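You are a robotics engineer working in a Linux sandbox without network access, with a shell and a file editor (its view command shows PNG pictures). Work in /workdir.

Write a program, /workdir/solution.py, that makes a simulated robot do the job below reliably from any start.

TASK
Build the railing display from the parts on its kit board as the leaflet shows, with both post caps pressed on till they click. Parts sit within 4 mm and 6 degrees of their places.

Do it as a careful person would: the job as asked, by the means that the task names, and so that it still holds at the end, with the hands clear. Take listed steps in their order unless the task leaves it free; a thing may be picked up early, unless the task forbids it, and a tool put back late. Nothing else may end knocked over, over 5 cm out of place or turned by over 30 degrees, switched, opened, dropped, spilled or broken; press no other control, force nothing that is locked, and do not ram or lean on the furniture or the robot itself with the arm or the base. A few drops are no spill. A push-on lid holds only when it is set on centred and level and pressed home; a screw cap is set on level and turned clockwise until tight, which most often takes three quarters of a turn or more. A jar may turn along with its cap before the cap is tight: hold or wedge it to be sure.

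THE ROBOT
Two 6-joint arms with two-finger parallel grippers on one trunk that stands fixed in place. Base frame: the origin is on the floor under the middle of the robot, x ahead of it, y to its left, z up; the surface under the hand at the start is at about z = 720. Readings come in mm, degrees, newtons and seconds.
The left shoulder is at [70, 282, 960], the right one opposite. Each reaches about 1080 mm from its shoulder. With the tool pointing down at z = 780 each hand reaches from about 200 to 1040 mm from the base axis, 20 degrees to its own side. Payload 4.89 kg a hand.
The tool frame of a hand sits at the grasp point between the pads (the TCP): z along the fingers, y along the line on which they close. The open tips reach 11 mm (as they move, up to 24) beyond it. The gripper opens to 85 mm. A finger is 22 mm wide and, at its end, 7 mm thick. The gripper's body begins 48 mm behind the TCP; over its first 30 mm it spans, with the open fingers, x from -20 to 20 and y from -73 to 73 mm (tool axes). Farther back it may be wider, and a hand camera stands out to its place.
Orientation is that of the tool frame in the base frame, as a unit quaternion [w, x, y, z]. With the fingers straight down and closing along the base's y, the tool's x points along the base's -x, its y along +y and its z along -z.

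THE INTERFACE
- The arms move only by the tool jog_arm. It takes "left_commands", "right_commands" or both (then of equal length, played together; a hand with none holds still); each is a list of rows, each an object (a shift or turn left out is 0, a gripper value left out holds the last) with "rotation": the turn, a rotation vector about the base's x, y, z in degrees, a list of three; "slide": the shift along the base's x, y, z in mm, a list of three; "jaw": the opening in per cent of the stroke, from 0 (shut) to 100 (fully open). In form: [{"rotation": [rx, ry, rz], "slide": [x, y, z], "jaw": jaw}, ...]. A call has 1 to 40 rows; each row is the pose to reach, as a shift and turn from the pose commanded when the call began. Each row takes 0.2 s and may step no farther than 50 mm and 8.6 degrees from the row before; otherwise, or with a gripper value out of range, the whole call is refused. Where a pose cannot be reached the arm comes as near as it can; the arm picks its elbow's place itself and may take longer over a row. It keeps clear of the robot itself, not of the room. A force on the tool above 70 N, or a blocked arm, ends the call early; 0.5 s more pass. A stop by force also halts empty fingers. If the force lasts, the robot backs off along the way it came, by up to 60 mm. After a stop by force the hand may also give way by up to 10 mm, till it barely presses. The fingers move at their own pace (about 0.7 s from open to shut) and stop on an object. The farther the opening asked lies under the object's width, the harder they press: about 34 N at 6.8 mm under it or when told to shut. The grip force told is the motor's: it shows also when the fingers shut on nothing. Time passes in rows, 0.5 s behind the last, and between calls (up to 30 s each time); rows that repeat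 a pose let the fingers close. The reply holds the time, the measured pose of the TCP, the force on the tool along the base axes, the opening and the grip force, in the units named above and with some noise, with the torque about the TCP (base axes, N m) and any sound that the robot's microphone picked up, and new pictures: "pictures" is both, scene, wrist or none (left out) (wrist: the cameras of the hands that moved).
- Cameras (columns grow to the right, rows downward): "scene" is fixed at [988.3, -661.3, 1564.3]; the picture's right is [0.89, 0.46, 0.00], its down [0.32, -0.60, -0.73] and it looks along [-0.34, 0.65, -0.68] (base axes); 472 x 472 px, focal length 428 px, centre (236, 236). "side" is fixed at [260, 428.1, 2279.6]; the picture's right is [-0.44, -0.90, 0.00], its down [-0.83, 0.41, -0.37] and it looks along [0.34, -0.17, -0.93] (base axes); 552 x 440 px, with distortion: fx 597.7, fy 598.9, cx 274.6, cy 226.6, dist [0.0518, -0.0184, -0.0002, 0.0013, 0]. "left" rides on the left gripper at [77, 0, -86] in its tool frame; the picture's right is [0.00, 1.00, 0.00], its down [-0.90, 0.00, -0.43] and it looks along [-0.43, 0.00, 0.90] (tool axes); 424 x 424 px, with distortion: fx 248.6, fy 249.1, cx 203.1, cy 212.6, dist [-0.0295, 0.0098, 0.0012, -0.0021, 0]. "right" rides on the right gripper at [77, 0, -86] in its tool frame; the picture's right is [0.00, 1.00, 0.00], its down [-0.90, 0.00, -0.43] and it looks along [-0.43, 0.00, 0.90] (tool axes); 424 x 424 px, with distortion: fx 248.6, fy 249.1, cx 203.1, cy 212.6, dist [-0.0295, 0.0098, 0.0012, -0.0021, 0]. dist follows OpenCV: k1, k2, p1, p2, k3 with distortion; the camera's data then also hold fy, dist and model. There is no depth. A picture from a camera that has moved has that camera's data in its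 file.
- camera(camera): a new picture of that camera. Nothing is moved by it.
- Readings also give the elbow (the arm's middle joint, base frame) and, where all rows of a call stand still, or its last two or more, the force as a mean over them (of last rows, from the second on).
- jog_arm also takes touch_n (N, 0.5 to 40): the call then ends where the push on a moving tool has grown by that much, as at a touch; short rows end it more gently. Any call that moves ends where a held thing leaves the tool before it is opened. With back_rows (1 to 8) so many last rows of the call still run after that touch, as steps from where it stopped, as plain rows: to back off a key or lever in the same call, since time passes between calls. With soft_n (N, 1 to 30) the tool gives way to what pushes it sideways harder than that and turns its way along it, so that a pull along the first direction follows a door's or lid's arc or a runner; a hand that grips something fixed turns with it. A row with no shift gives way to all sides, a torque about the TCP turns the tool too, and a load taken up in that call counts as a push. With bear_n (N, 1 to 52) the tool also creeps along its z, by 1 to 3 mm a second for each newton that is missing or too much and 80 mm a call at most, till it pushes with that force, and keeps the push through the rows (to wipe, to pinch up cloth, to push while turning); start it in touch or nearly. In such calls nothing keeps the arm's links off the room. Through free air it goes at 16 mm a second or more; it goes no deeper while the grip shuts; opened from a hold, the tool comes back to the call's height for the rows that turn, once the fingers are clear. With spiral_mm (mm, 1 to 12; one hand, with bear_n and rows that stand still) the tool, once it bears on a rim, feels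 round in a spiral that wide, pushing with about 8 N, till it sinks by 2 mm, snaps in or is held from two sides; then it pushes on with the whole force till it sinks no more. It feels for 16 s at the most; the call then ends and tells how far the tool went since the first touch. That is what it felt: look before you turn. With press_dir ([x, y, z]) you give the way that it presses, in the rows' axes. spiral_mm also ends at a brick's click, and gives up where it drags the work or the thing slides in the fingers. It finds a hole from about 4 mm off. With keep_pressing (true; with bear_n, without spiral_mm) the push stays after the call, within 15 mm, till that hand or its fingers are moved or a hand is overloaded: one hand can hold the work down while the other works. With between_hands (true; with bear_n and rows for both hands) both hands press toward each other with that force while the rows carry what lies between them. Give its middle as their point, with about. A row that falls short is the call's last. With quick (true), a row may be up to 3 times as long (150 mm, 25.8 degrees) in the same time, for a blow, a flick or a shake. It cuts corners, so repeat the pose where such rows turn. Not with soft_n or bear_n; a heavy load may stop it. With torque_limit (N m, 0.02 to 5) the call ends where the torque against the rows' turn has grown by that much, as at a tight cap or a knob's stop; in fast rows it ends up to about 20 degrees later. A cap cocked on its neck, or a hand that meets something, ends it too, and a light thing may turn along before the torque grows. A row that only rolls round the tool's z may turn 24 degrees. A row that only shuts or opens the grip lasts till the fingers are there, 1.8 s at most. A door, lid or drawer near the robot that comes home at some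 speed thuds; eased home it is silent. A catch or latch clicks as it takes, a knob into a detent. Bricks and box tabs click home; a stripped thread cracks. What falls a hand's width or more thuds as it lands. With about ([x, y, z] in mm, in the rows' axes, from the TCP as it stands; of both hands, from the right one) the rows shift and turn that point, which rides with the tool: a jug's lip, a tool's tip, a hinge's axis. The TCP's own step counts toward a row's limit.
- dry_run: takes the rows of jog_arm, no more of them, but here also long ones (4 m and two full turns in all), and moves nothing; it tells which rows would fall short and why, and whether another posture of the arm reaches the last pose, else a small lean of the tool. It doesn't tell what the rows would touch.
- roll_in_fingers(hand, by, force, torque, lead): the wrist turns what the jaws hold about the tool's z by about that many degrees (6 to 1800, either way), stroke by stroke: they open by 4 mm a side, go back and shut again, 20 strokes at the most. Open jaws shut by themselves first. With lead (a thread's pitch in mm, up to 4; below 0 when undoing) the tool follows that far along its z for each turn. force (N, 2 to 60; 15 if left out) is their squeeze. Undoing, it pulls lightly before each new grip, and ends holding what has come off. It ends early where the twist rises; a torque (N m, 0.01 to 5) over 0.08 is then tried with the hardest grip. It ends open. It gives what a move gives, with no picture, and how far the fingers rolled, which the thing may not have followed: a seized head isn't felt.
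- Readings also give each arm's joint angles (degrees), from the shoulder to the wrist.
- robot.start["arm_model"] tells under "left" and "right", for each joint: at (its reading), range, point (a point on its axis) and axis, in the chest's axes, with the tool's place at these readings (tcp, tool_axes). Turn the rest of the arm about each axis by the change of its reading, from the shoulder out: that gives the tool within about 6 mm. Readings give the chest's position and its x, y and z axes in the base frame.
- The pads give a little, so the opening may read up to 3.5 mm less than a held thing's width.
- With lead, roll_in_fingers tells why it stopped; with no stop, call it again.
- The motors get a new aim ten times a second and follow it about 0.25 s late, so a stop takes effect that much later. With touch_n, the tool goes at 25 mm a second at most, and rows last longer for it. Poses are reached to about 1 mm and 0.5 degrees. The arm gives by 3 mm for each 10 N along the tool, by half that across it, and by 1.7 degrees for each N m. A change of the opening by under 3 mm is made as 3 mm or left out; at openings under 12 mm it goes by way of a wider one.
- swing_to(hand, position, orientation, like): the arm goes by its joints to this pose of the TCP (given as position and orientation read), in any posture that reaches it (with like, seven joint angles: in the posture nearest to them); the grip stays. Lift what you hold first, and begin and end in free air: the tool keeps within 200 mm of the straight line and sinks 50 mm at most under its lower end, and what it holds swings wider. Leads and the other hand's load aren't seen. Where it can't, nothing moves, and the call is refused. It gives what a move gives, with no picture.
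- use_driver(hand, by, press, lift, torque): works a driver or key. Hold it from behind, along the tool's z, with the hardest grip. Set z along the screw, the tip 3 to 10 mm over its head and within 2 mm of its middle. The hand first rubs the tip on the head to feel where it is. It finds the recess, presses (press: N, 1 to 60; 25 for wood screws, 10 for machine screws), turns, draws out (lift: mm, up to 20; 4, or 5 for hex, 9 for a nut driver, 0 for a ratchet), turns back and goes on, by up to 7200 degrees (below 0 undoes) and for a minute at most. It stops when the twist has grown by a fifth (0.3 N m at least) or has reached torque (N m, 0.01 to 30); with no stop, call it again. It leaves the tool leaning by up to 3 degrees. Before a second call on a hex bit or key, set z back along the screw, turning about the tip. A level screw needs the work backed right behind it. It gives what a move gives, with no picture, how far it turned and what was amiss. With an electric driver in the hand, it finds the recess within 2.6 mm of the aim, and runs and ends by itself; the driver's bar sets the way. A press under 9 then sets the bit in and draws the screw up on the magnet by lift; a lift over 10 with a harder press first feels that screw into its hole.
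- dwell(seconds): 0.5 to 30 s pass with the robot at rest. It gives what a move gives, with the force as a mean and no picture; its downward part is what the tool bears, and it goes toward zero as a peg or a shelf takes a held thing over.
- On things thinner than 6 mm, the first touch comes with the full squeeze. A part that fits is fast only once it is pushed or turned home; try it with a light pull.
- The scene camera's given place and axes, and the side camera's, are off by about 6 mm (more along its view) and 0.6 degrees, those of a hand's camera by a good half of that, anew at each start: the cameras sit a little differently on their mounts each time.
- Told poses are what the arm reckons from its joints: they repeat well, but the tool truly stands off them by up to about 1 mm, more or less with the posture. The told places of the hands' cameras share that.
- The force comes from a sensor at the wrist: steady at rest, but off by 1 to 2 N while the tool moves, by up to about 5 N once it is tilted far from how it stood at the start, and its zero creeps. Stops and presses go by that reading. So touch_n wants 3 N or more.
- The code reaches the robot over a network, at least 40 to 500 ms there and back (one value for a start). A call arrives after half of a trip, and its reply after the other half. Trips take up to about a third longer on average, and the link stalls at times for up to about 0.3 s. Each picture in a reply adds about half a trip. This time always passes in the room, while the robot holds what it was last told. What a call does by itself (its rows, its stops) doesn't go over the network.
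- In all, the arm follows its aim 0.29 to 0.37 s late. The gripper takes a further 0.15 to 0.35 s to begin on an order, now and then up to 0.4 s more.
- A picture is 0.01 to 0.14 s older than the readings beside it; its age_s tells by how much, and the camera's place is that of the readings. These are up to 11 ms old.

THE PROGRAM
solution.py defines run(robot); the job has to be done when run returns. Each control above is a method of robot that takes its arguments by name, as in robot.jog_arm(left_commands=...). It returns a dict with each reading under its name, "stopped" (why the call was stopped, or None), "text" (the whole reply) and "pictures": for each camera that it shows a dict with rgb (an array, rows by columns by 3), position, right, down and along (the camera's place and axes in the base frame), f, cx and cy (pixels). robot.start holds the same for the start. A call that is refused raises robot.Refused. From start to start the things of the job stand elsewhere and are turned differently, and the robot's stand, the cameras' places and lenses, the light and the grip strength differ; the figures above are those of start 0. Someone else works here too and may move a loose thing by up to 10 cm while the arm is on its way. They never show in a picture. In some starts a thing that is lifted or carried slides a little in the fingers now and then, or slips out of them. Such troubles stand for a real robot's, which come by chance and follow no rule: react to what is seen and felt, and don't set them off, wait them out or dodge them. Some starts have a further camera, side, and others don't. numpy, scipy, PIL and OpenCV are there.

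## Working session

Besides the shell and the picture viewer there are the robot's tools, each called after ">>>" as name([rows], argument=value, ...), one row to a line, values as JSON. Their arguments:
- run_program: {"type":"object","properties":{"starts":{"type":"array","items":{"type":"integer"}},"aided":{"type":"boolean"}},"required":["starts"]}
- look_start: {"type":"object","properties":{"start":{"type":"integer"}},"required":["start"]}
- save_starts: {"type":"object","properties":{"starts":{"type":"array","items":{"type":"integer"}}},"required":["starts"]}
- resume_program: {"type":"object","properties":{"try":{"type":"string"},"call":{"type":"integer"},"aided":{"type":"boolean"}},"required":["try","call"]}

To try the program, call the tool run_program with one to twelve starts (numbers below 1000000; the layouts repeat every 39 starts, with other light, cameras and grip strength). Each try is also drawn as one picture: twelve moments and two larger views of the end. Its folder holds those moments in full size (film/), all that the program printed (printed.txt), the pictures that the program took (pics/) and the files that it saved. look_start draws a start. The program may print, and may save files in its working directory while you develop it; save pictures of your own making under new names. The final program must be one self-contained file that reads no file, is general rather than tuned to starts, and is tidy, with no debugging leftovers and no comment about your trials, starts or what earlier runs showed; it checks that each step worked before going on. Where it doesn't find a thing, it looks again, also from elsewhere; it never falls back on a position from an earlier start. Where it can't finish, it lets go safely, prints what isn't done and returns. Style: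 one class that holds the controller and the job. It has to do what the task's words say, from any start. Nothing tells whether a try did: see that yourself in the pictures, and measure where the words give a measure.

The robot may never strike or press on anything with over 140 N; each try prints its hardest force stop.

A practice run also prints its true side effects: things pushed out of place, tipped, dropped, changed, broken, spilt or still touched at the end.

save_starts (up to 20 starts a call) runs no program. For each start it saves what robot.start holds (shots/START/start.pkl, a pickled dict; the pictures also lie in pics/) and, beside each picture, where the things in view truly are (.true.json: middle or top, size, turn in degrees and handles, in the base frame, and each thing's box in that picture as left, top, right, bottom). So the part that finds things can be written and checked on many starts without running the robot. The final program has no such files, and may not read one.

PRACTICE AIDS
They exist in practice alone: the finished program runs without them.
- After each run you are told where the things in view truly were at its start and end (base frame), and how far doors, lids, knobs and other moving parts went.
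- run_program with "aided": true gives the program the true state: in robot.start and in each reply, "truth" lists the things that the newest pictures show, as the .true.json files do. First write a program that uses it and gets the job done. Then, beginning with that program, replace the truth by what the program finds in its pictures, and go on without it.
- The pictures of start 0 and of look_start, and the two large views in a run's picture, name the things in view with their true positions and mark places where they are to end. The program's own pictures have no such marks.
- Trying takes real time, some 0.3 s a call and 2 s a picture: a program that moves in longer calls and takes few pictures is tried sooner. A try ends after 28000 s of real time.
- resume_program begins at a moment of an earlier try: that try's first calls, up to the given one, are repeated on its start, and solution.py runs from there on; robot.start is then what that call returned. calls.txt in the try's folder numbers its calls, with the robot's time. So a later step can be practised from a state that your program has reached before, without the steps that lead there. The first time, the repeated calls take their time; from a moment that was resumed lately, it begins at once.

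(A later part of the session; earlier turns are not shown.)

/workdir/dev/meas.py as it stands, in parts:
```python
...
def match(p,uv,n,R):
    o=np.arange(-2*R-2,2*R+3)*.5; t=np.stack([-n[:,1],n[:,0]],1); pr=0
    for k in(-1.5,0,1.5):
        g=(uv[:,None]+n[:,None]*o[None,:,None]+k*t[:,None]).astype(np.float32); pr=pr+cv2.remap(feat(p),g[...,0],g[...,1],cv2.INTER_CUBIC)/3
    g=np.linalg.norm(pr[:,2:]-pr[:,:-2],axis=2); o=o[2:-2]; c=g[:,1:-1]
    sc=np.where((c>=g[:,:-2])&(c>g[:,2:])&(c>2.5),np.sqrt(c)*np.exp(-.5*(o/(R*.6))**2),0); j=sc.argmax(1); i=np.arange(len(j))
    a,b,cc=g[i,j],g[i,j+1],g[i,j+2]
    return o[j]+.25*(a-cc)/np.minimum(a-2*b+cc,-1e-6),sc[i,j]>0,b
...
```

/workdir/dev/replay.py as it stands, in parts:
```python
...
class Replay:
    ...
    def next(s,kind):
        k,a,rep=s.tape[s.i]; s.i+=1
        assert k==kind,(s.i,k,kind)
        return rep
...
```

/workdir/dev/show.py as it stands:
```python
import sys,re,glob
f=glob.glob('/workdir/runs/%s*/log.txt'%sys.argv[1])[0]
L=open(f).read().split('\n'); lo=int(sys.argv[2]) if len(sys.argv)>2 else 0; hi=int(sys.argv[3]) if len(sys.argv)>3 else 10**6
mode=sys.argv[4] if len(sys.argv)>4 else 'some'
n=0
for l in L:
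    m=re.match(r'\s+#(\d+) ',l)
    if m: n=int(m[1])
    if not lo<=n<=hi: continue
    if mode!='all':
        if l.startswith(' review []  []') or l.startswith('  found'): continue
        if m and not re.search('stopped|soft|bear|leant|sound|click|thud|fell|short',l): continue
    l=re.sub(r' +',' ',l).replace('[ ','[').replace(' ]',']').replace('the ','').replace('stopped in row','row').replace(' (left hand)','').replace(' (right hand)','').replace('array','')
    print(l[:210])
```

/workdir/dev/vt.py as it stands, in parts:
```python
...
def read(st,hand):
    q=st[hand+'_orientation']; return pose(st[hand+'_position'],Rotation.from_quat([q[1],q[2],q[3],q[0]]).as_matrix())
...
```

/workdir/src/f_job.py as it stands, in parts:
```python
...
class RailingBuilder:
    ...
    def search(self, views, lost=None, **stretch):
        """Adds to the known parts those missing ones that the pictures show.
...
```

View /workdir/runs/024_start20/film.png

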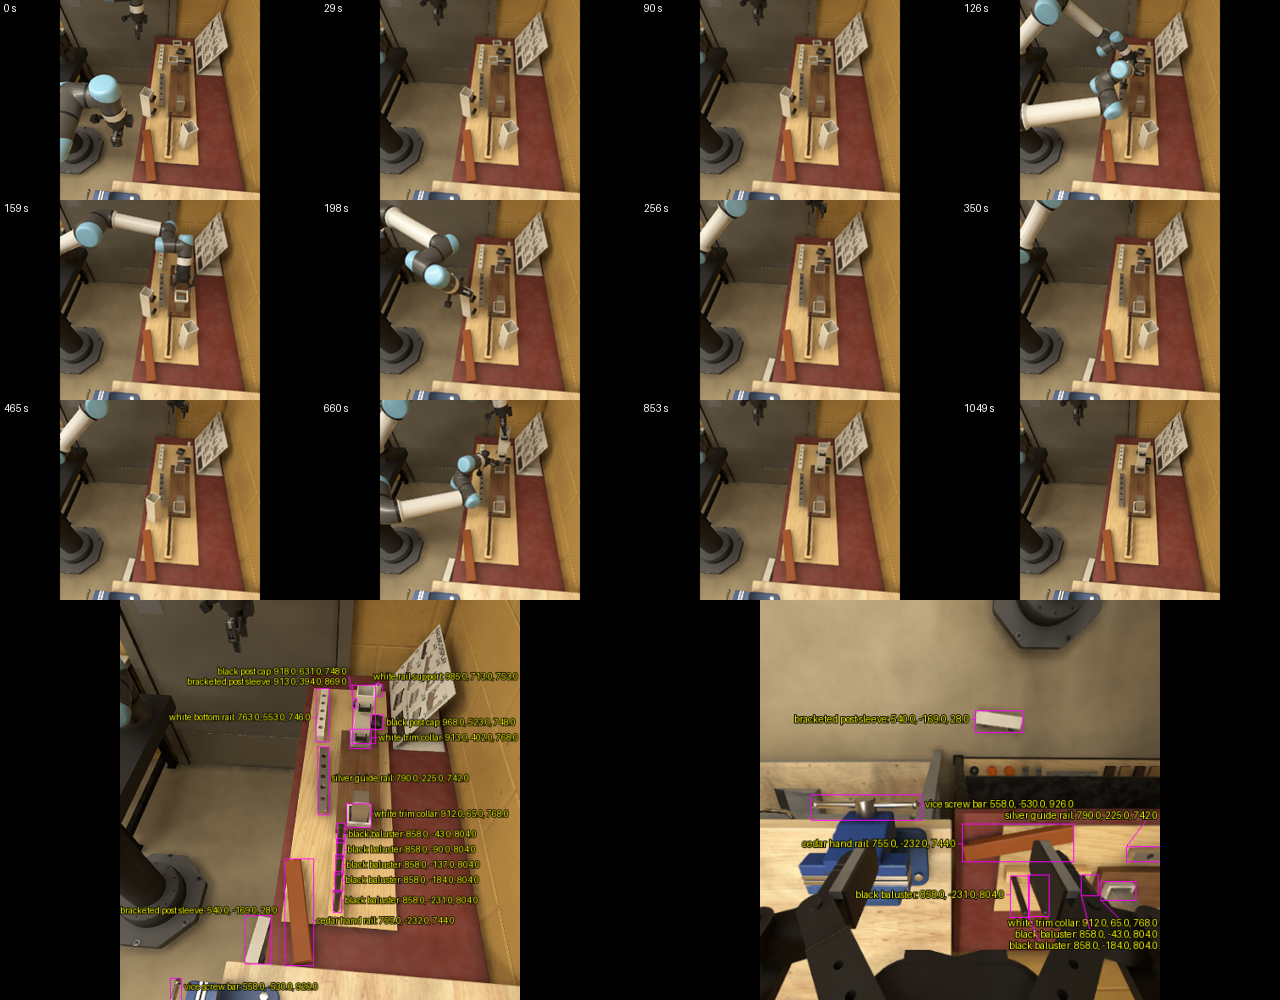

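```bash
cd /workdir; cat > dev/slips2.py <<'E'
import sys,glob,re
for f in sorted(sum((glob.glob('/workdir/runs/%s*/log.txt'%a) for a in sys.argv[1:]),[])):
    L=open(f).read().split('\n'); pick=None
    for i,l in enumerate(L):
        if l.startswith('PICK'): pick=i
        if 'slipped out' in l and l.startswith('PRINT'):
            J=[x for x in L[pick:i] if re.match(r'\s+#',x)]; k=[n for n,x in enumerate(J) if 'jaw0' in x][0]
            name=L[pick].split()[2]; S=lambda x:re.sub(r' +',' ',x)
            fo=next((x for x in L[i:] if x.startswith('  found '+name)),None)
            import numpy as np
            P=lambda x:np.array(re.search(r'p\[(.*?)\]',x)[1].split(),float)
            print(f.split('/')[3][4:],name,S(re.search(r'at (\[.*?\])',L[pick])[1]),'tz',S(re.search(r' z (\[.*?\])',L[pick])[1]),'moved',(P(J[-1])-P(J[k])).astype(int),'->',fo and S(re.search(r'at (\[.*?\])',fo)[1]+' '+fo[fo.find('tilt'):]))
E
python dev/slips2.py 012 013 017 020 024; python dev/show.py 024_start9 100 135 | grep -v "grip change" | head -30
```

```text
start4 collar [ 54.8 524.6 5. ] tz [ 0. 0.3 -0.9] moved [ 0 -1 46] -> None
start5 sleeve [ 47.9 -312.3 110.1] tz [ 0.5 -0. -0.9] moved [-12   8 119] -> [ 47. -309.3 109.9] tilt 0.0/0
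start5 baluster [ -55.5 -370.1 72.9] tz [ 0.2 -0.2 -1. ] moved [ 0  0 44] -> [ -55. -370. 72.9] tilt 0.2/0
start10 collar [-76.1 445.3 8.1] tz [ 0.4 0.3 -0.9] moved [  4  -7 194] -> [-76.9 443.8 8.7] tilt 0.0/0
start31 collar [ -6.9 399.5 8.1] tz [ 0. 0.5 -0.9] moved [-2 -9 57] -> [ -9.3 394.5 9. ] tilt 0.1/0
start31 collar [-74.1 277.4 8.1] tz [-0.1 -0.5 -0.9] moved [  0   0 192] -> [-81.2 320.3 8.7] tilt 0.1/180
start33 hand [-106.2 -428.7 12.5] tz [ 0. -0.3 -1. ] moved [-55  56 283] -> [-145.3 -393.7 13.6] tilt 10.7/0
start38 collar [ 37.1 272.1 8.1] tz [ 0. -0.5 -0.9] moved [ 0  0 44] -> [ 38.2 278.4 8.8] tilt 0.1/0
start1 cap [ 63.6 323.1 16.9] tz [ 0.3 -0.1 -1. ] moved [ 1  0 46] -> [ 78.2 309.5 16.9] tilt 0.0/0
start10 sleeve [-115.1 196. 109.7] tz [-0. 0. -1.] moved [ 0  0 44] -> [-112.8 198.6 109.5] tilt 179.9/180
start11 hand [-145.1 -320.2 12.2] tz [-0. -0.3 -1. ] moved [  1  22 132] -> [-125.7 -309.3 13.3] tilt 10.7/0
start38 collar [-57.2 372.2 9.1] tz [ 0. 0.5 -0.9] moved [ 0  0 44] -> [-56.7 373.5 7.5] tilt 0.1/0
start38 collar [-56.7 373.5 7.5] tz [ 0. 0.5 -0.9] moved [  2   0 177] -> [-51.1 371.9 8.6] tilt 0.1/0
start38 collar [-51.1 371.9 8.6] tz [ 0. 0.5 -0.9] moved [ 0  0 44] -> [-50.4 362. 8.9] tilt 0.1/0
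start38 sleeve [ 47.8 -336. 110.1] tz [ 0.3 -0.6 -0.7] moved [-11  13 126] -> [ 44.7 -332.5 109.9] tilt 0.1/0
start38 sleeve [ 222.1 -429.8 17.4] tz [ 0.3 0. -1. ] moved [-42   6 113] -> [ 180. -417.2 24.2] tilt 93.6/93
start38 baluster [ -54.8 -369.5 73.2] tz [ 0.4 -0.4 -0.9] moved [-63  55 295] -> [-111.4 -319.6 72.9] tilt 0.1/0
start9 sleeve [ 87.9 -344.3 110.1] tz [ 0.6 -0.4 -0.7] moved [-193  597   26] -> [-92.9 308.6 27.7] tilt 90.0/90
start9 support [-26.4 530.1 11.2] tz [-0.1 0.2 -1. ] moved [  1  -6 197] -> [165. 179.5 -3.2] tilt 85.4/90
start18 sleeve [ 31.4 -431.2 110.6] tz [ 0.1 -0.9 -0.5] moved [ 0  0 44] -> [ 35.3 -432.2 110. ] tilt 0.1/0
start20 sleeve [-189.2 -204.2 109.8] tz [ 0.2 0.5 -0.9] moved [ 0 -1 45] -> None
start22 cap [ 54.5 384.7 17.2] tz [ 0.3 0. -1. ] moved [  27 -221  225] -> [101.5 246.4 17. ] tilt 0.0/0
start23 sleeve [ -17.1 -557.1 99.1] tz [ 0.6 -0.4 -0.7] moved [ 0  0 45] -> [ -12.7 -562.9 98.8] tilt 0.2/0
start23 cap [ 72.8 447.3 16.9] tz [ 0. -0. -1.] moved [ 0  0 44] -> [ 74.8 446.9 16.4] tilt 1.3/0
start27 baluster [ -54.3 -323.2 72.8] tz [ 0.4 -0.4 -0.9] moved [ 0  0 43] -> [ -54.6 -323.2 72.7] tilt 0.1/0
start27 hand [-155.9 -473. 11.1] tz [ 0. -0.5 -0.9] moved [ 0  0 44] -> [-149.5 -472.5 13. ] tilt 0.1/0
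start9 sleeve [ 86.9 -547. 99.2] tz [ 0.5 0.1 -0.9] moved [-64 292 181] -> None
 #102 t237 l n34 touch9.0 soft3 p[813.9 344.6 966.6] f[-2.4 0.3 0.6] w56.0 
 measure #106 sleeve at [-0.7 170.8 138.5] sup 0.71 tint 0.92 seen 309 vs truth [0. 0.8 0.6] yaw -90.0/-90 tilt 0.1/0 drift [-0.2 0.3 0.3] [0.1 0.4 0.4]
 inspect sleeve misfit 1.4 [-0.7 0.8 0.5] views 2
=== STEP sleeve [0. -170. 28.] call 106 real 285 cpu 35
PICK right sleeve at [86.9 -547. 99.2] sup 0.80 tint 0.88 seen 887 vs truth [0.5 0.6 0.1] yaw 102.5/103 tilt 0.0/0 grasp [0. 5.6 209.7] z [0.5 0.1 -0.9] x [-0.8 -0.2 -0.5]
 measure #115 sleeve at [86.9 -545.7 142.6] sup 0.75 tint 0.76 seen 131 vs truth [-0.4 0.9 -0.4] yaw 102.4/103 tilt 0.7/1 drift [-0.1 0. -0.]
 #116 t268 r n18 p[829.1 -73.3 1111.2] f[0.6 -1.4 -1.8] w0.8 row 13: held thing left tool heard: thud
PRINT sleeve: sleeve slipped out of fingers; trying again
=== STEP sleeve [0. -170. 28.] call 116 real 295 cpu 36
 review [] GONE ['baluster', 'baluster']
 missing ['sleeve', 'baluster', 'baluster'] cpu 48
 missing ['sleeve', 'baluster'] cpu 66
```

```bash
cd /workdir; python dev/show.py 024_start23 100 175 all | grep -v "review \[\]" | cut -c1-190
```

```text
 #100 t219 l n6 p[743.1 64.5 841.9] f[-0.1 -0.2 -2.2] w84.8 
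 measure #102 collar at [-1.2 -170. 37.3] sup 0.81 tint 0.83 seen 127 vs truth [-0.6 -0.8 0.3] yaw 0.0/90 tilt 0.7/0 drift [0.2 -0.5 0.1] [0.2 -0.3 -0.1]
 inspect collar misfit 1.6 [-1.2 0. 0.3] views 2
=== STEP sleeve [0. 170. 28.] call 102 real 265 cpu 35
PICK left sleeve at [-17.1 -557.1 99.1] sup 0.84 tint 0.74 seen 818 vs truth [-0.1 -1.1 0.1] yaw 147.6/148 tilt 0.0/0 grasp [7.9 0. 207.9] z [0.6 -0.4 -0.7] x [-0.6 0.4 -0.7]
 #103 t225 r n22 p[480.3 -399.6 1150.] f[0.7 0.6 0.5] w85.3 
 #104 t226 l n1 jaw68 p[743.1 64.5 841.9] f[-0.3 -0.3 -2.4] w68.0 
 #105 t231 l n19 p[746.7 -295. 977.5] f[0.5 0.5 -3.8] w68.0 
 review [('sle', ([1. , 1.1, -0.2, 0.1, -0. , -0.2]))] []
 #107 t232 l n1 p[757.2 -297.9 967.2] f[-0.1 -0.3 -3.4] w68.0 
 #108 t235 l n12 touch6 p[790.7 -319.8 927.6] f[0.1 0.6 -3.9] w68.0 
 #109 t237 l n1 jaw0 p[790.3 -319.3 927.9] f[0.6 0.5 -3.4] w55.9 
 #110 t239 l n5 p[790. -320. 973.2] f[0.6 -0.2 -3.6] w45.6 row 5: held thing left tool 
PRINT sleeve: sleeve slipped out of fingers; trying again
=== STEP sleeve [0. 170. 28.] call 110 real 273 cpu 35
 #111 t247 l n40 p[520.1 450.3 1099.3] f[0.2 0.1 -0.2] w0.0 
 #112 t248 r n1 jaw85 p[480.4 -399.6 1150.1] f[0.7 0.3 0.4] w85.3 
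 #113 t253 r n18 p[774.7 -241.4 1019.2] f[0. -0.1 0.5] w85.3 
 #115 t256 r n11 p[827.3 -442.4 1005.5] f[0. -0.1 1.2] w85.3 
 #117 t262 r n24 p[618.7 -371.8 1024.7] f[1. 0.6 -0.4] w85.3 
 review [('han', ([-0.2, 1.2, -0.1, -0. , 0. , -0.]))] []
 found sleeve at [-12.7 -562.9 98.8] sup 0.83 tint 0.80 seen 547 vs truth [-0.7 -0. -0.1] yaw 148.3/148 tilt 0.2/0
 missing [] cpu 36
PICK left sleeve at [-12.7 -562.9 98.8] sup 0.83 tint 0.80 seen 547 vs truth [-0.7 -0. -0.1] yaw 148.3/148 tilt 0.2/0 grasp [9.7 0. 205.6] z [0.7 -0.5 -0.5] x [-0.4 0.3 -0.9]
 #119 t265 r n8 p[479.8 -399.6 1149.8] f[0.3 0. 1.1] w85.3 
 #120 t267 l n1 jaw68 p[519.7 449.9 1099.6] f[0.2 0.2 -0.2] w68.3 
 #121 t275 l n38 p[740.6 -293.9 960.5] f[0.2 1.2 -4.9] w68.3 
 #123 t276 l n1 p[751. -299.9 953.6] f[-0.3 0.2 -4.7] w68.3 
 #124 t280 l n12 touch6 p[791.7 -324.8 925.1] f[-0.1 1. -4.8] w68.3 
 #125 t282 l n1 jaw0 p[791.7 -324.7 925.3] f[-0.1 1.2 -5.] w55.9 
 #126 t284 l n5 p[791.8 -325.5 970.4] f[-0.4 0.3 -7.2] w55.9 
 measure #127 sleeve at [-13.2 -564.5 144.4] sup 0.58 tint 0.55 seen 37 vs truth [15.1 -9. 27.3] yaw -31.3/149 tilt 0.8/1 drift [-0. 0. 0.]
 grip change [-3.8 -0.8 5.2 155.8 -0.5 90.]
 #128 t294 l n40 p[809.3 265.4 1116.] f[0.8 0.2 -4.7] w55.9 
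 #129 t296 l n6 p[812.3 414.9 1095.] f[-3.9 1.8 27.2] w55.9 
 #130 t296 l n1 p[813.5 412. 1082.5] f[-3.8 0.9 26.9] w55.9 
 #131 t305 r n37 p[735.9 324.1 999.4] f[1.8 0. 0.9] w85.3 
 measure #134 sleeve at [2.1 155.5 268.6] sup 0.49 tint 0.73 seen 181 vs truth [0.1 2.6 18.3] yaw 89.7/90 tilt 171.8/8 drift [-0.5 -0.1 0.1] [0.1 0.5 0.2]
 grip change [126.7 -0.1 113. 0.5 171.7 0.7]
PRINT sleeve: it has shifted in fingers; trying again
=== STEP sleeve [0. 170. 28.] call 134 real 319 cpu 39
SETDOWN
 #135 t315 r n37 p[480.2 -399.7 1149.5] f[0.6 -0.3 0.5] w85.3 
 #136 t321 l n17 p[799.7 505.5 1042.5] f[-0.9 1. -4.1] w58.9 row 11: force on tool passed its limit at 93 N (readings are from after stop) stops so far: 1, hardest at 93 N
PRINT sleeve: left hand fell short: row 11: force on tool passed its limit at 93 N (readings are from after stop); commanded pose is now measured one; trying again
=== STEP sleeve [0. 170. 28.] call 136 real 339 cpu 41
SETDOWN
 #137 t331 l n31 p[866.6 -44.3 968.8] f[0.1 0. -5.8] w56.4 stops so far: 1, hardest at 93 N
 #138 t332 l n1 p[865.5 -45.7 968.8] f[-0.1 -0.1 -6.6] w55.9 stops so far: 1, hardest at 93 N
 measure #139 sleeve at [78.7 -293.1 165.7] sup 0.50 tint 0.75 seen 179 vs truth [-2.9 3.2 3.5] yaw 150.1/151 tilt 20.6/19 drift [-0. -0. 0.]
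 grip change [84.4 -2.1 124.1 -134.4 -0.7 118.8]
PRINT sleeve: sleeve isn't held as was thought; trying again
=== STEP sleeve [0. 170. 28.] call 139 real 354 cpu 46
 #140 t339 l n28 p[813.7 399.2 1066.] f[-1.3 -1.1 -0.3] w55.9 stops so far: 1, hardest at 93 N
 route right None cpu 2.6
 #141 t351 r n37 p[677.4 366. 967.4] f[2.1 0.2 -0.1] w85.3 stops so far: 1, hardest at 93 N
 measure #144 sleeve at [0.1 171.1 251.9] sup 0.74 tint 0.81 seen 298 vs truth [-0.9 -0.7 0.1] yaw -89.3/-89 tilt 1.4/1 drift [0.2 -0. 0.3] [0.3 -0.1 0.2]
 grip change [-0.5 -0.2 5.4 -0.7 1.3 -0.3]
 #145 t353 l n1 p[813.1 396.8 1069.7] f[-1.2 -0.9 -0.8] w55.9 stops so far: 1, hardest at 93 N
 #146 t354 l n1 p[813.2 396. 1068.8] f[-1.2 -1. -0.7] w55.9 stops so far: 1, hardest at 93 N
 #147 t355 l n1 p[812.9 394.9 1069.2] f[-1.3 -0.4 -1.2] w55.9 stops so far: 1, hardest at 93 N
 #148 t362 l n34 touch9.0 soft3 p[812.4 395. 951.7] f[-2. -0.5 4.2] w55.9 stops so far: 1, hardest at 93 N
 #149 t364 l n1 jaw68 p[812.3 395. 951.8] f[-1.6 -1. 1.5] w68.3 stops so far: 1, hardest at 93 N
 #150 t366 l n6 p[812.2 357.3 1009.3] f[-1.5 -0.5 0.9] w68.3 stops so far: 1, hardest at 93 N
 measure #152 sleeve at [0.5 169.9 138.4] sup 0.73 tint 0.85 seen 334 vs truth [-0.7 0.1 0.4] yaw -90.1/-90 tilt 0.1/0 drift [0.5 0.3 0.2] [-0.1 0.1 0.3]
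 inspect sleeve misfit 0.8 [0.5 -0.1 0.4] views 2
=== STEP sleeve [0. -170. 28.] call 152 real 386 cpu 49
PICK left sleeve at [29. -378.5 110.1] sup 0.85 tint 0.71 seen 682 vs truth [-0.6 0.2 0.] yaw 30.0/30 tilt 0.1/0 grasp [0. 7.9 207.9] z [0.4 -0.6 -0.7] x [-0.4 0.6 -0.7]
 #153 t375 r n38 p[480.5 -400.3 1150.8] f[0. 0.4 0.7] w85.3 stops so far: 1, hardest at 93 N
 #154 t376 l n1 jaw68 p[812.2 357.4 1009.1] f[-1.4 -0.7 1.2] w68.3 stops so far: 1, hardest at 93 N
 #155 t384 l n36 p[813.3 -95.7 988.2] f[1.1 0.8 -4.1] w68.3 stops so far: 1, hardest at 93 N
 #157 t385 l n1 p[818.6 -105.3 978.1] f[0.4 0.7 -3.3] w68.3 stops so far: 1, hardest at 93 N
 #158 t388 l n12 touch6 p[839.2 -139. 938.2] f[0.7 1.1 -3.7] w68.3 stops so far: 1, hardest at 93 N
 #159 t390 l n1 jaw0 p[839. -139. 938.3] f[0.1 1.1 -3.6] w55.9 stops so far: 1, hardest at 93 N
 #160 t392 l n5 p[838. -138.3 984.1] f[0.8 0.3 -6.4] w55.9 stops so far: 1, hardest at 93 N
 measure #161 sleeve at [29.1 -378. 155.4] sup 0.79 tint 0.79 seen 86 vs truth [0.6 -0.4 -0.6] yaw 29.0/30 tilt 0.2/0 drift [0. -0.3 0.2]
 grip change [-0.2 -0.4 -0. 0.2 -0.1 0.1]
 #162 t395 l n12 p[805.3 62.2 1085.] f[-0.8 -0.6 -4.4] w55.9 stops so far: 1, hardest at 93 N
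 #163 t401 r n23 p[851. -82.9 946.5] f[0.7 -0.5 1.8] w85.3 stops so far: 1, hardest at 93 N
 measure #166 sleeve at [-2. -171.8 256.7] sup 0.85 tint 0.70 seen 139 vs truth [-0.2 0.4 -0.3] yaw 90.0/90 tilt 0.7/1 drift [0.4 -0.1 0.1] [0.1 -0.2 0.1]
 grip change [0.2 -0.5 -1. -0.3 0.2 -0.4]
 #167 t402 l n1 p[806. 63.3 1083.6] f[-1.2 -0.5 -4.7] w55.9 stops so far: 1, hardest at 93 N
 #168 t403 l n1 p[806.2 63.1 1084.3] f[-1. -0.6 -4.6] w55.9 stops so far: 1, hardest at 93 N
 #169 t404 l n1 p[806.2 63.2 1084.4] f[-0.9 -1. -4.8] w55.9 stops so far: 1, hardest at 93 N
 #170 t412 l n34 touch9.0 soft3 p[805.5 62.9 966.3] f[0.3 -0.8 0.] w55.9 stops so far: 1, hardest at 93 N
 #171 t414 l n1 jaw68 p[805.4 62.9 966.2] f[-0.4 -0.6 -2.5] w68.3 stops so far: 1, hardest at 93 N
 #172 t416 l n6 p[755.7 62.9 1013.5] f[-0.5 -0.9 -3.2] w68.3 stops so far: 1, hardest at 93 N
 measure #174 sleeve at [0.1 -170.8 138.] sup 0.81 tint 0.78 seen 228 vs truth [-0.2 -0.6 -0.] yaw 90.3/90 tilt 0.1/0 drift [0.4 -0.8 0.3] [0.1 -0.3 0.1]
 inspect sleeve misfit 1.1 [0.1 -0.8 -0.] views 2
=== STEP support [0. 0. 28.] call 174 real 418 cpu 50
PICK left support at [69.1 384.7 23.2] sup 0.82 tint 0.91 seen 297 vs truth [-1.2 -1.1 1.1] yaw -0.0/-107 tilt 0.2/0 grasp [-1. -3.9 37.1] z [0.1 0.3 -1.] x [-0.2 -0.9 -0.3]
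 #175 t422 r n23 p[480.8 -400.4 1150.4] f[0.5 0.3 0.6] w85.3 stops so far: 1, hardest at 93 N
```

```bash
cd /workdir; cat > dev/slides.py <<'E'
import sys,glob,re,numpy as np
for f in sorted(sum((glob.glob('/workdir/runs/%s*/log.txt'%a) for a in sys.argv[1:]),[])):
    L=open(f).read().split('\n'); S=lambda x:re.sub(r' +',' ',x)
    for i,l in enumerate(L):
        if l.startswith(' grip change'):
            g=np.array(re.search(r'\[(.*?)\]',l)[1].split(),float); m=L[i-1] if L[i-1].startswith(' measure') else None
            e=re.search(r'vs truth \[(.*?)\]',m) if m else None
            e=np.array(e[1].split(),float) if e else np.zeros(3)
            if np.linalg.norm(g[:3])>4 or np.linalg.norm(g[3:])>4 or not m or 4<np.linalg.norm(e)<40:
                print(f.split('/')[3],S(str(g)),S(m[9:m.index(' at')]+m[m.index(' sup'):m.find(' yaw')]) if m else 'NOFIT '+L[i-1][:10])
E
python dev/slides.py 020 024 | cut -c1-170; cd runs/024_start23; python - <<'E'
import cv2,numpy as np
a=cv2.imread('o127_sleeve.jpg'); b=cv2.imread('o134_sleeve.jpg'); cv2.imwrite('/workdir/v/a.png',np.hstack([a,b]))
E
```

```text
020_start10 [ 1.5 -0.5 1.6 -0.7 -4. 0.2] #98 sleeve sup 0.65 tint 0.72 seen 193 vs truth [-0.3 1.4 0.6]
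020_start10 [-55.3 -0.2 32.3 88.8 0.5 156.5] #120 sleeve sup 0.73 tint 0.81 seen 295 vs truth [ 0.2 1.2 -0.7]
020_start10 [ 0.9 -0.2 3.9 0. 0.3 0.7] #271 bottom rail sup 0.86 tint 0.92 seen 214 vs truth [-0.9 1. -0. ]
020_start10 [-0.9 -0.7 0.1 0.1 -0.4 -0.1] #423 baluster sup 0.75 tint 0.69 seen 58 vs truth [0.6 0.6 9. ]
020_start10 [ 3.1 0.9 4.7 0. 0.7 -0. ] #428 baluster sup 0.83 tint 0.85 seen 112 vs truth [-0.1 0.9 3.9]
020_start11 [ 0.2 -0.2 6.5 0. 0.1 0.3] #359 hand rail sup 0.81 tint 0.86 seen 29 vs truth [ 1.6 -0.7 -3.7]
020_start11 [ 1.3 -0.6 5.4 -0.1 -0.3 -0.4] #390 hand rail sup 0.79 tint 0.74 seen 34 vs truth [-0.4 -0.7 -1.5]
020_start31 [ 1.3 -0.8 0.2 0.1 0.3 0.2] #145 support support at [ 0. 1.4 75. ] sup 0.66 tint 0.71 seen 85 vs truth [-1.8 -2.3 3. ]
020_start9 [ 4.9 0.2 15.3 127.5 1.3 127. ] #93 sleeve sup 0.69 tint 0.63 seen 42 vs truth [15. -9.5 16. ]
020_start9 [145.2 3.7 158.8 -1. 179.9 -2.6] #98 sleeve sup 0.44 tint 0.72 seen 198 vs truth [ 1. 0. 14.1]
020_start9 [ 3. -0.1 4.8 0.3 -0.3 -0.3] #144 sleeve sup 0.73 tint 0.71 seen 305 vs truth [ 0.4 -0.2 -0.4]
024_start17 [ 3. -0.5 -3.5 0. -1.3 -0. ] #325 baluster sup 0.87 tint 0.90 seen 108 vs truth [-0.4 -0.7 -0.4]
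024_start18 [ 0.9 0. 4.1 0.3 -1.1 0. ] #452 cap sup 0.55 tint 0.82 seen 146 vs truth [ 0.7 -0.8 0. ]
024_start23 [ 1.5 -1.1 -0.2 0.2 4.6 0.1] #88 collar sup 0.75 tint 0.91 seen 180 vs truth [ 0.4 -0.3 0.2]
024_start23 [ -3.8 -0.8 5.2 155.8 -0.5 90. ] #127 sleeve sup 0.58 tint 0.55 seen 37 vs truth [15.1 -9. 27.3]
024_start23 [ 1.267e+02 -1.000e-01 1.130e+02 5.000e-01 1.717e+02 7.000e-01] #134 sleeve sup 0.49 tint 0.73 seen 181 vs truth [ 0.1 2.6 18.3]
024_start23 [ 84.4 -2.1 124.1 -134.4 -0.7 118.8] #139 sleeve sup 0.50 tint 0.75 seen 179 vs truth [-2.9 3.2 3.5]
024_start23 [-0.5 -0.2 5.4 -0.7 1.3 -0.3] #144 sleeve sup 0.74 tint 0.81 seen 298 vs truth [-0.9 -0.7 0.1]
```

View /workdir/v/a.png

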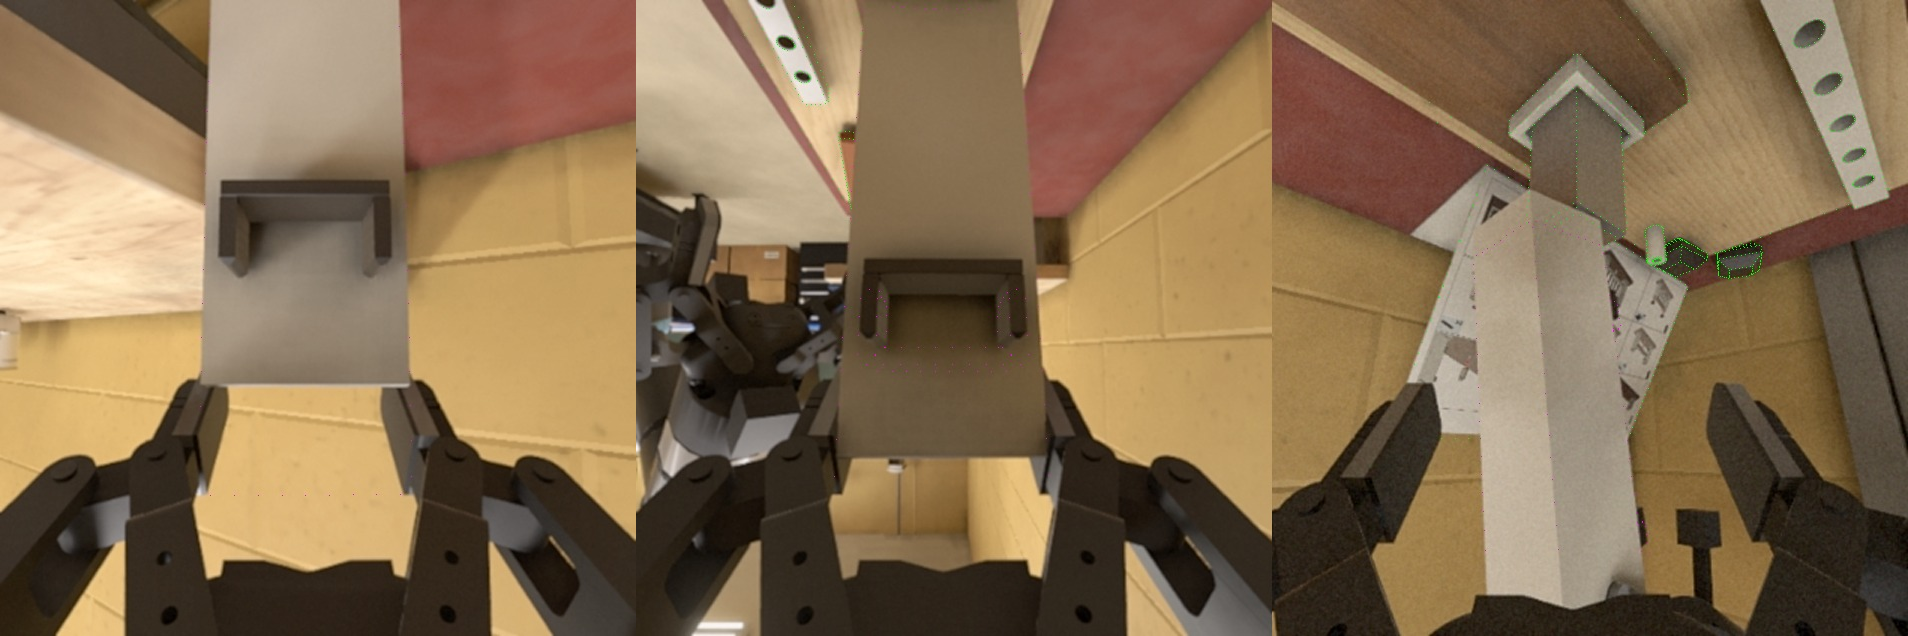

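```bash
cd /workdir; python dev/show.py 024_start9 116 400 | head -40; ls runs/024_start9/*.jpg | tail -12 | xargs -n1 basename | tr '\n' ' '; cd runs/024_start9; python - <<'E'
import cv2,numpy as np,glob
a=cv2.imread(sorted(glob.glob('o12*_search.jpg'))[0]); cv2.imwrite('/workdir/v/a.png',a)
E
```

```text
 #116 t268 r n18 p[829.1 -73.3 1111.2] f[0.6 -1.4 -1.8] w0.8 row 13: held thing left tool heard: thud
PRINT sleeve: sleeve slipped out of fingers; trying again
=== STEP sleeve [0. -170. 28.] call 116 real 295 cpu 36
 review [] GONE ['baluster', 'baluster']
 missing ['sleeve', 'baluster', 'baluster'] cpu 48
 missing ['sleeve', 'baluster'] cpu 66
 review [('lea', ([-0.2, 0.2, -3.9, 0.2, 0.1, 0.2]))] []
 missing ['sleeve', 'baluster'] cpu 83
 review [('lea', ([0.8, 0.5, 1.9, 0.1, -0.3, -0.1]))] []
 missing ['sleeve', 'baluster'] cpu 142
 review [('lea', ([-0.8, -0.8, 2.3, -0.3, 0.3, -0.2]))] []
 missing ['sleeve', 'baluster'] cpu 196
PRINT sleeve: it is nowhere to be seen; trying again
=== STEP sleeve [0. -170. 28.] call 193 real 614 cpu 196
 missing ['sleeve', 'baluster'] cpu 263
 missing ['sleeve', 'baluster'] cpu 323
 missing ['sleeve', 'baluster'] cpu 387
PRINT sleeve: it is nowhere to be seen; trying again
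PRINT Not done: 1 x sleeve not put in; 1 x support not put in; 1 x bottom rail not put in; 1 x guide rail not put in; 5 x baluster not put in; 1 x hand rail not put in; 2 x cap not put in
END real 927 cpu 387

o098_sleeve.jpg o106_sleeve.jpg o115_sleeve.jpg o123_gone.jpg o123_search.jpg o130_search.jpg o137_search.jpg o165_search.jpg o193_search.jpg o221_search.jpg o249_search.jpg o277_search.jpg 
```

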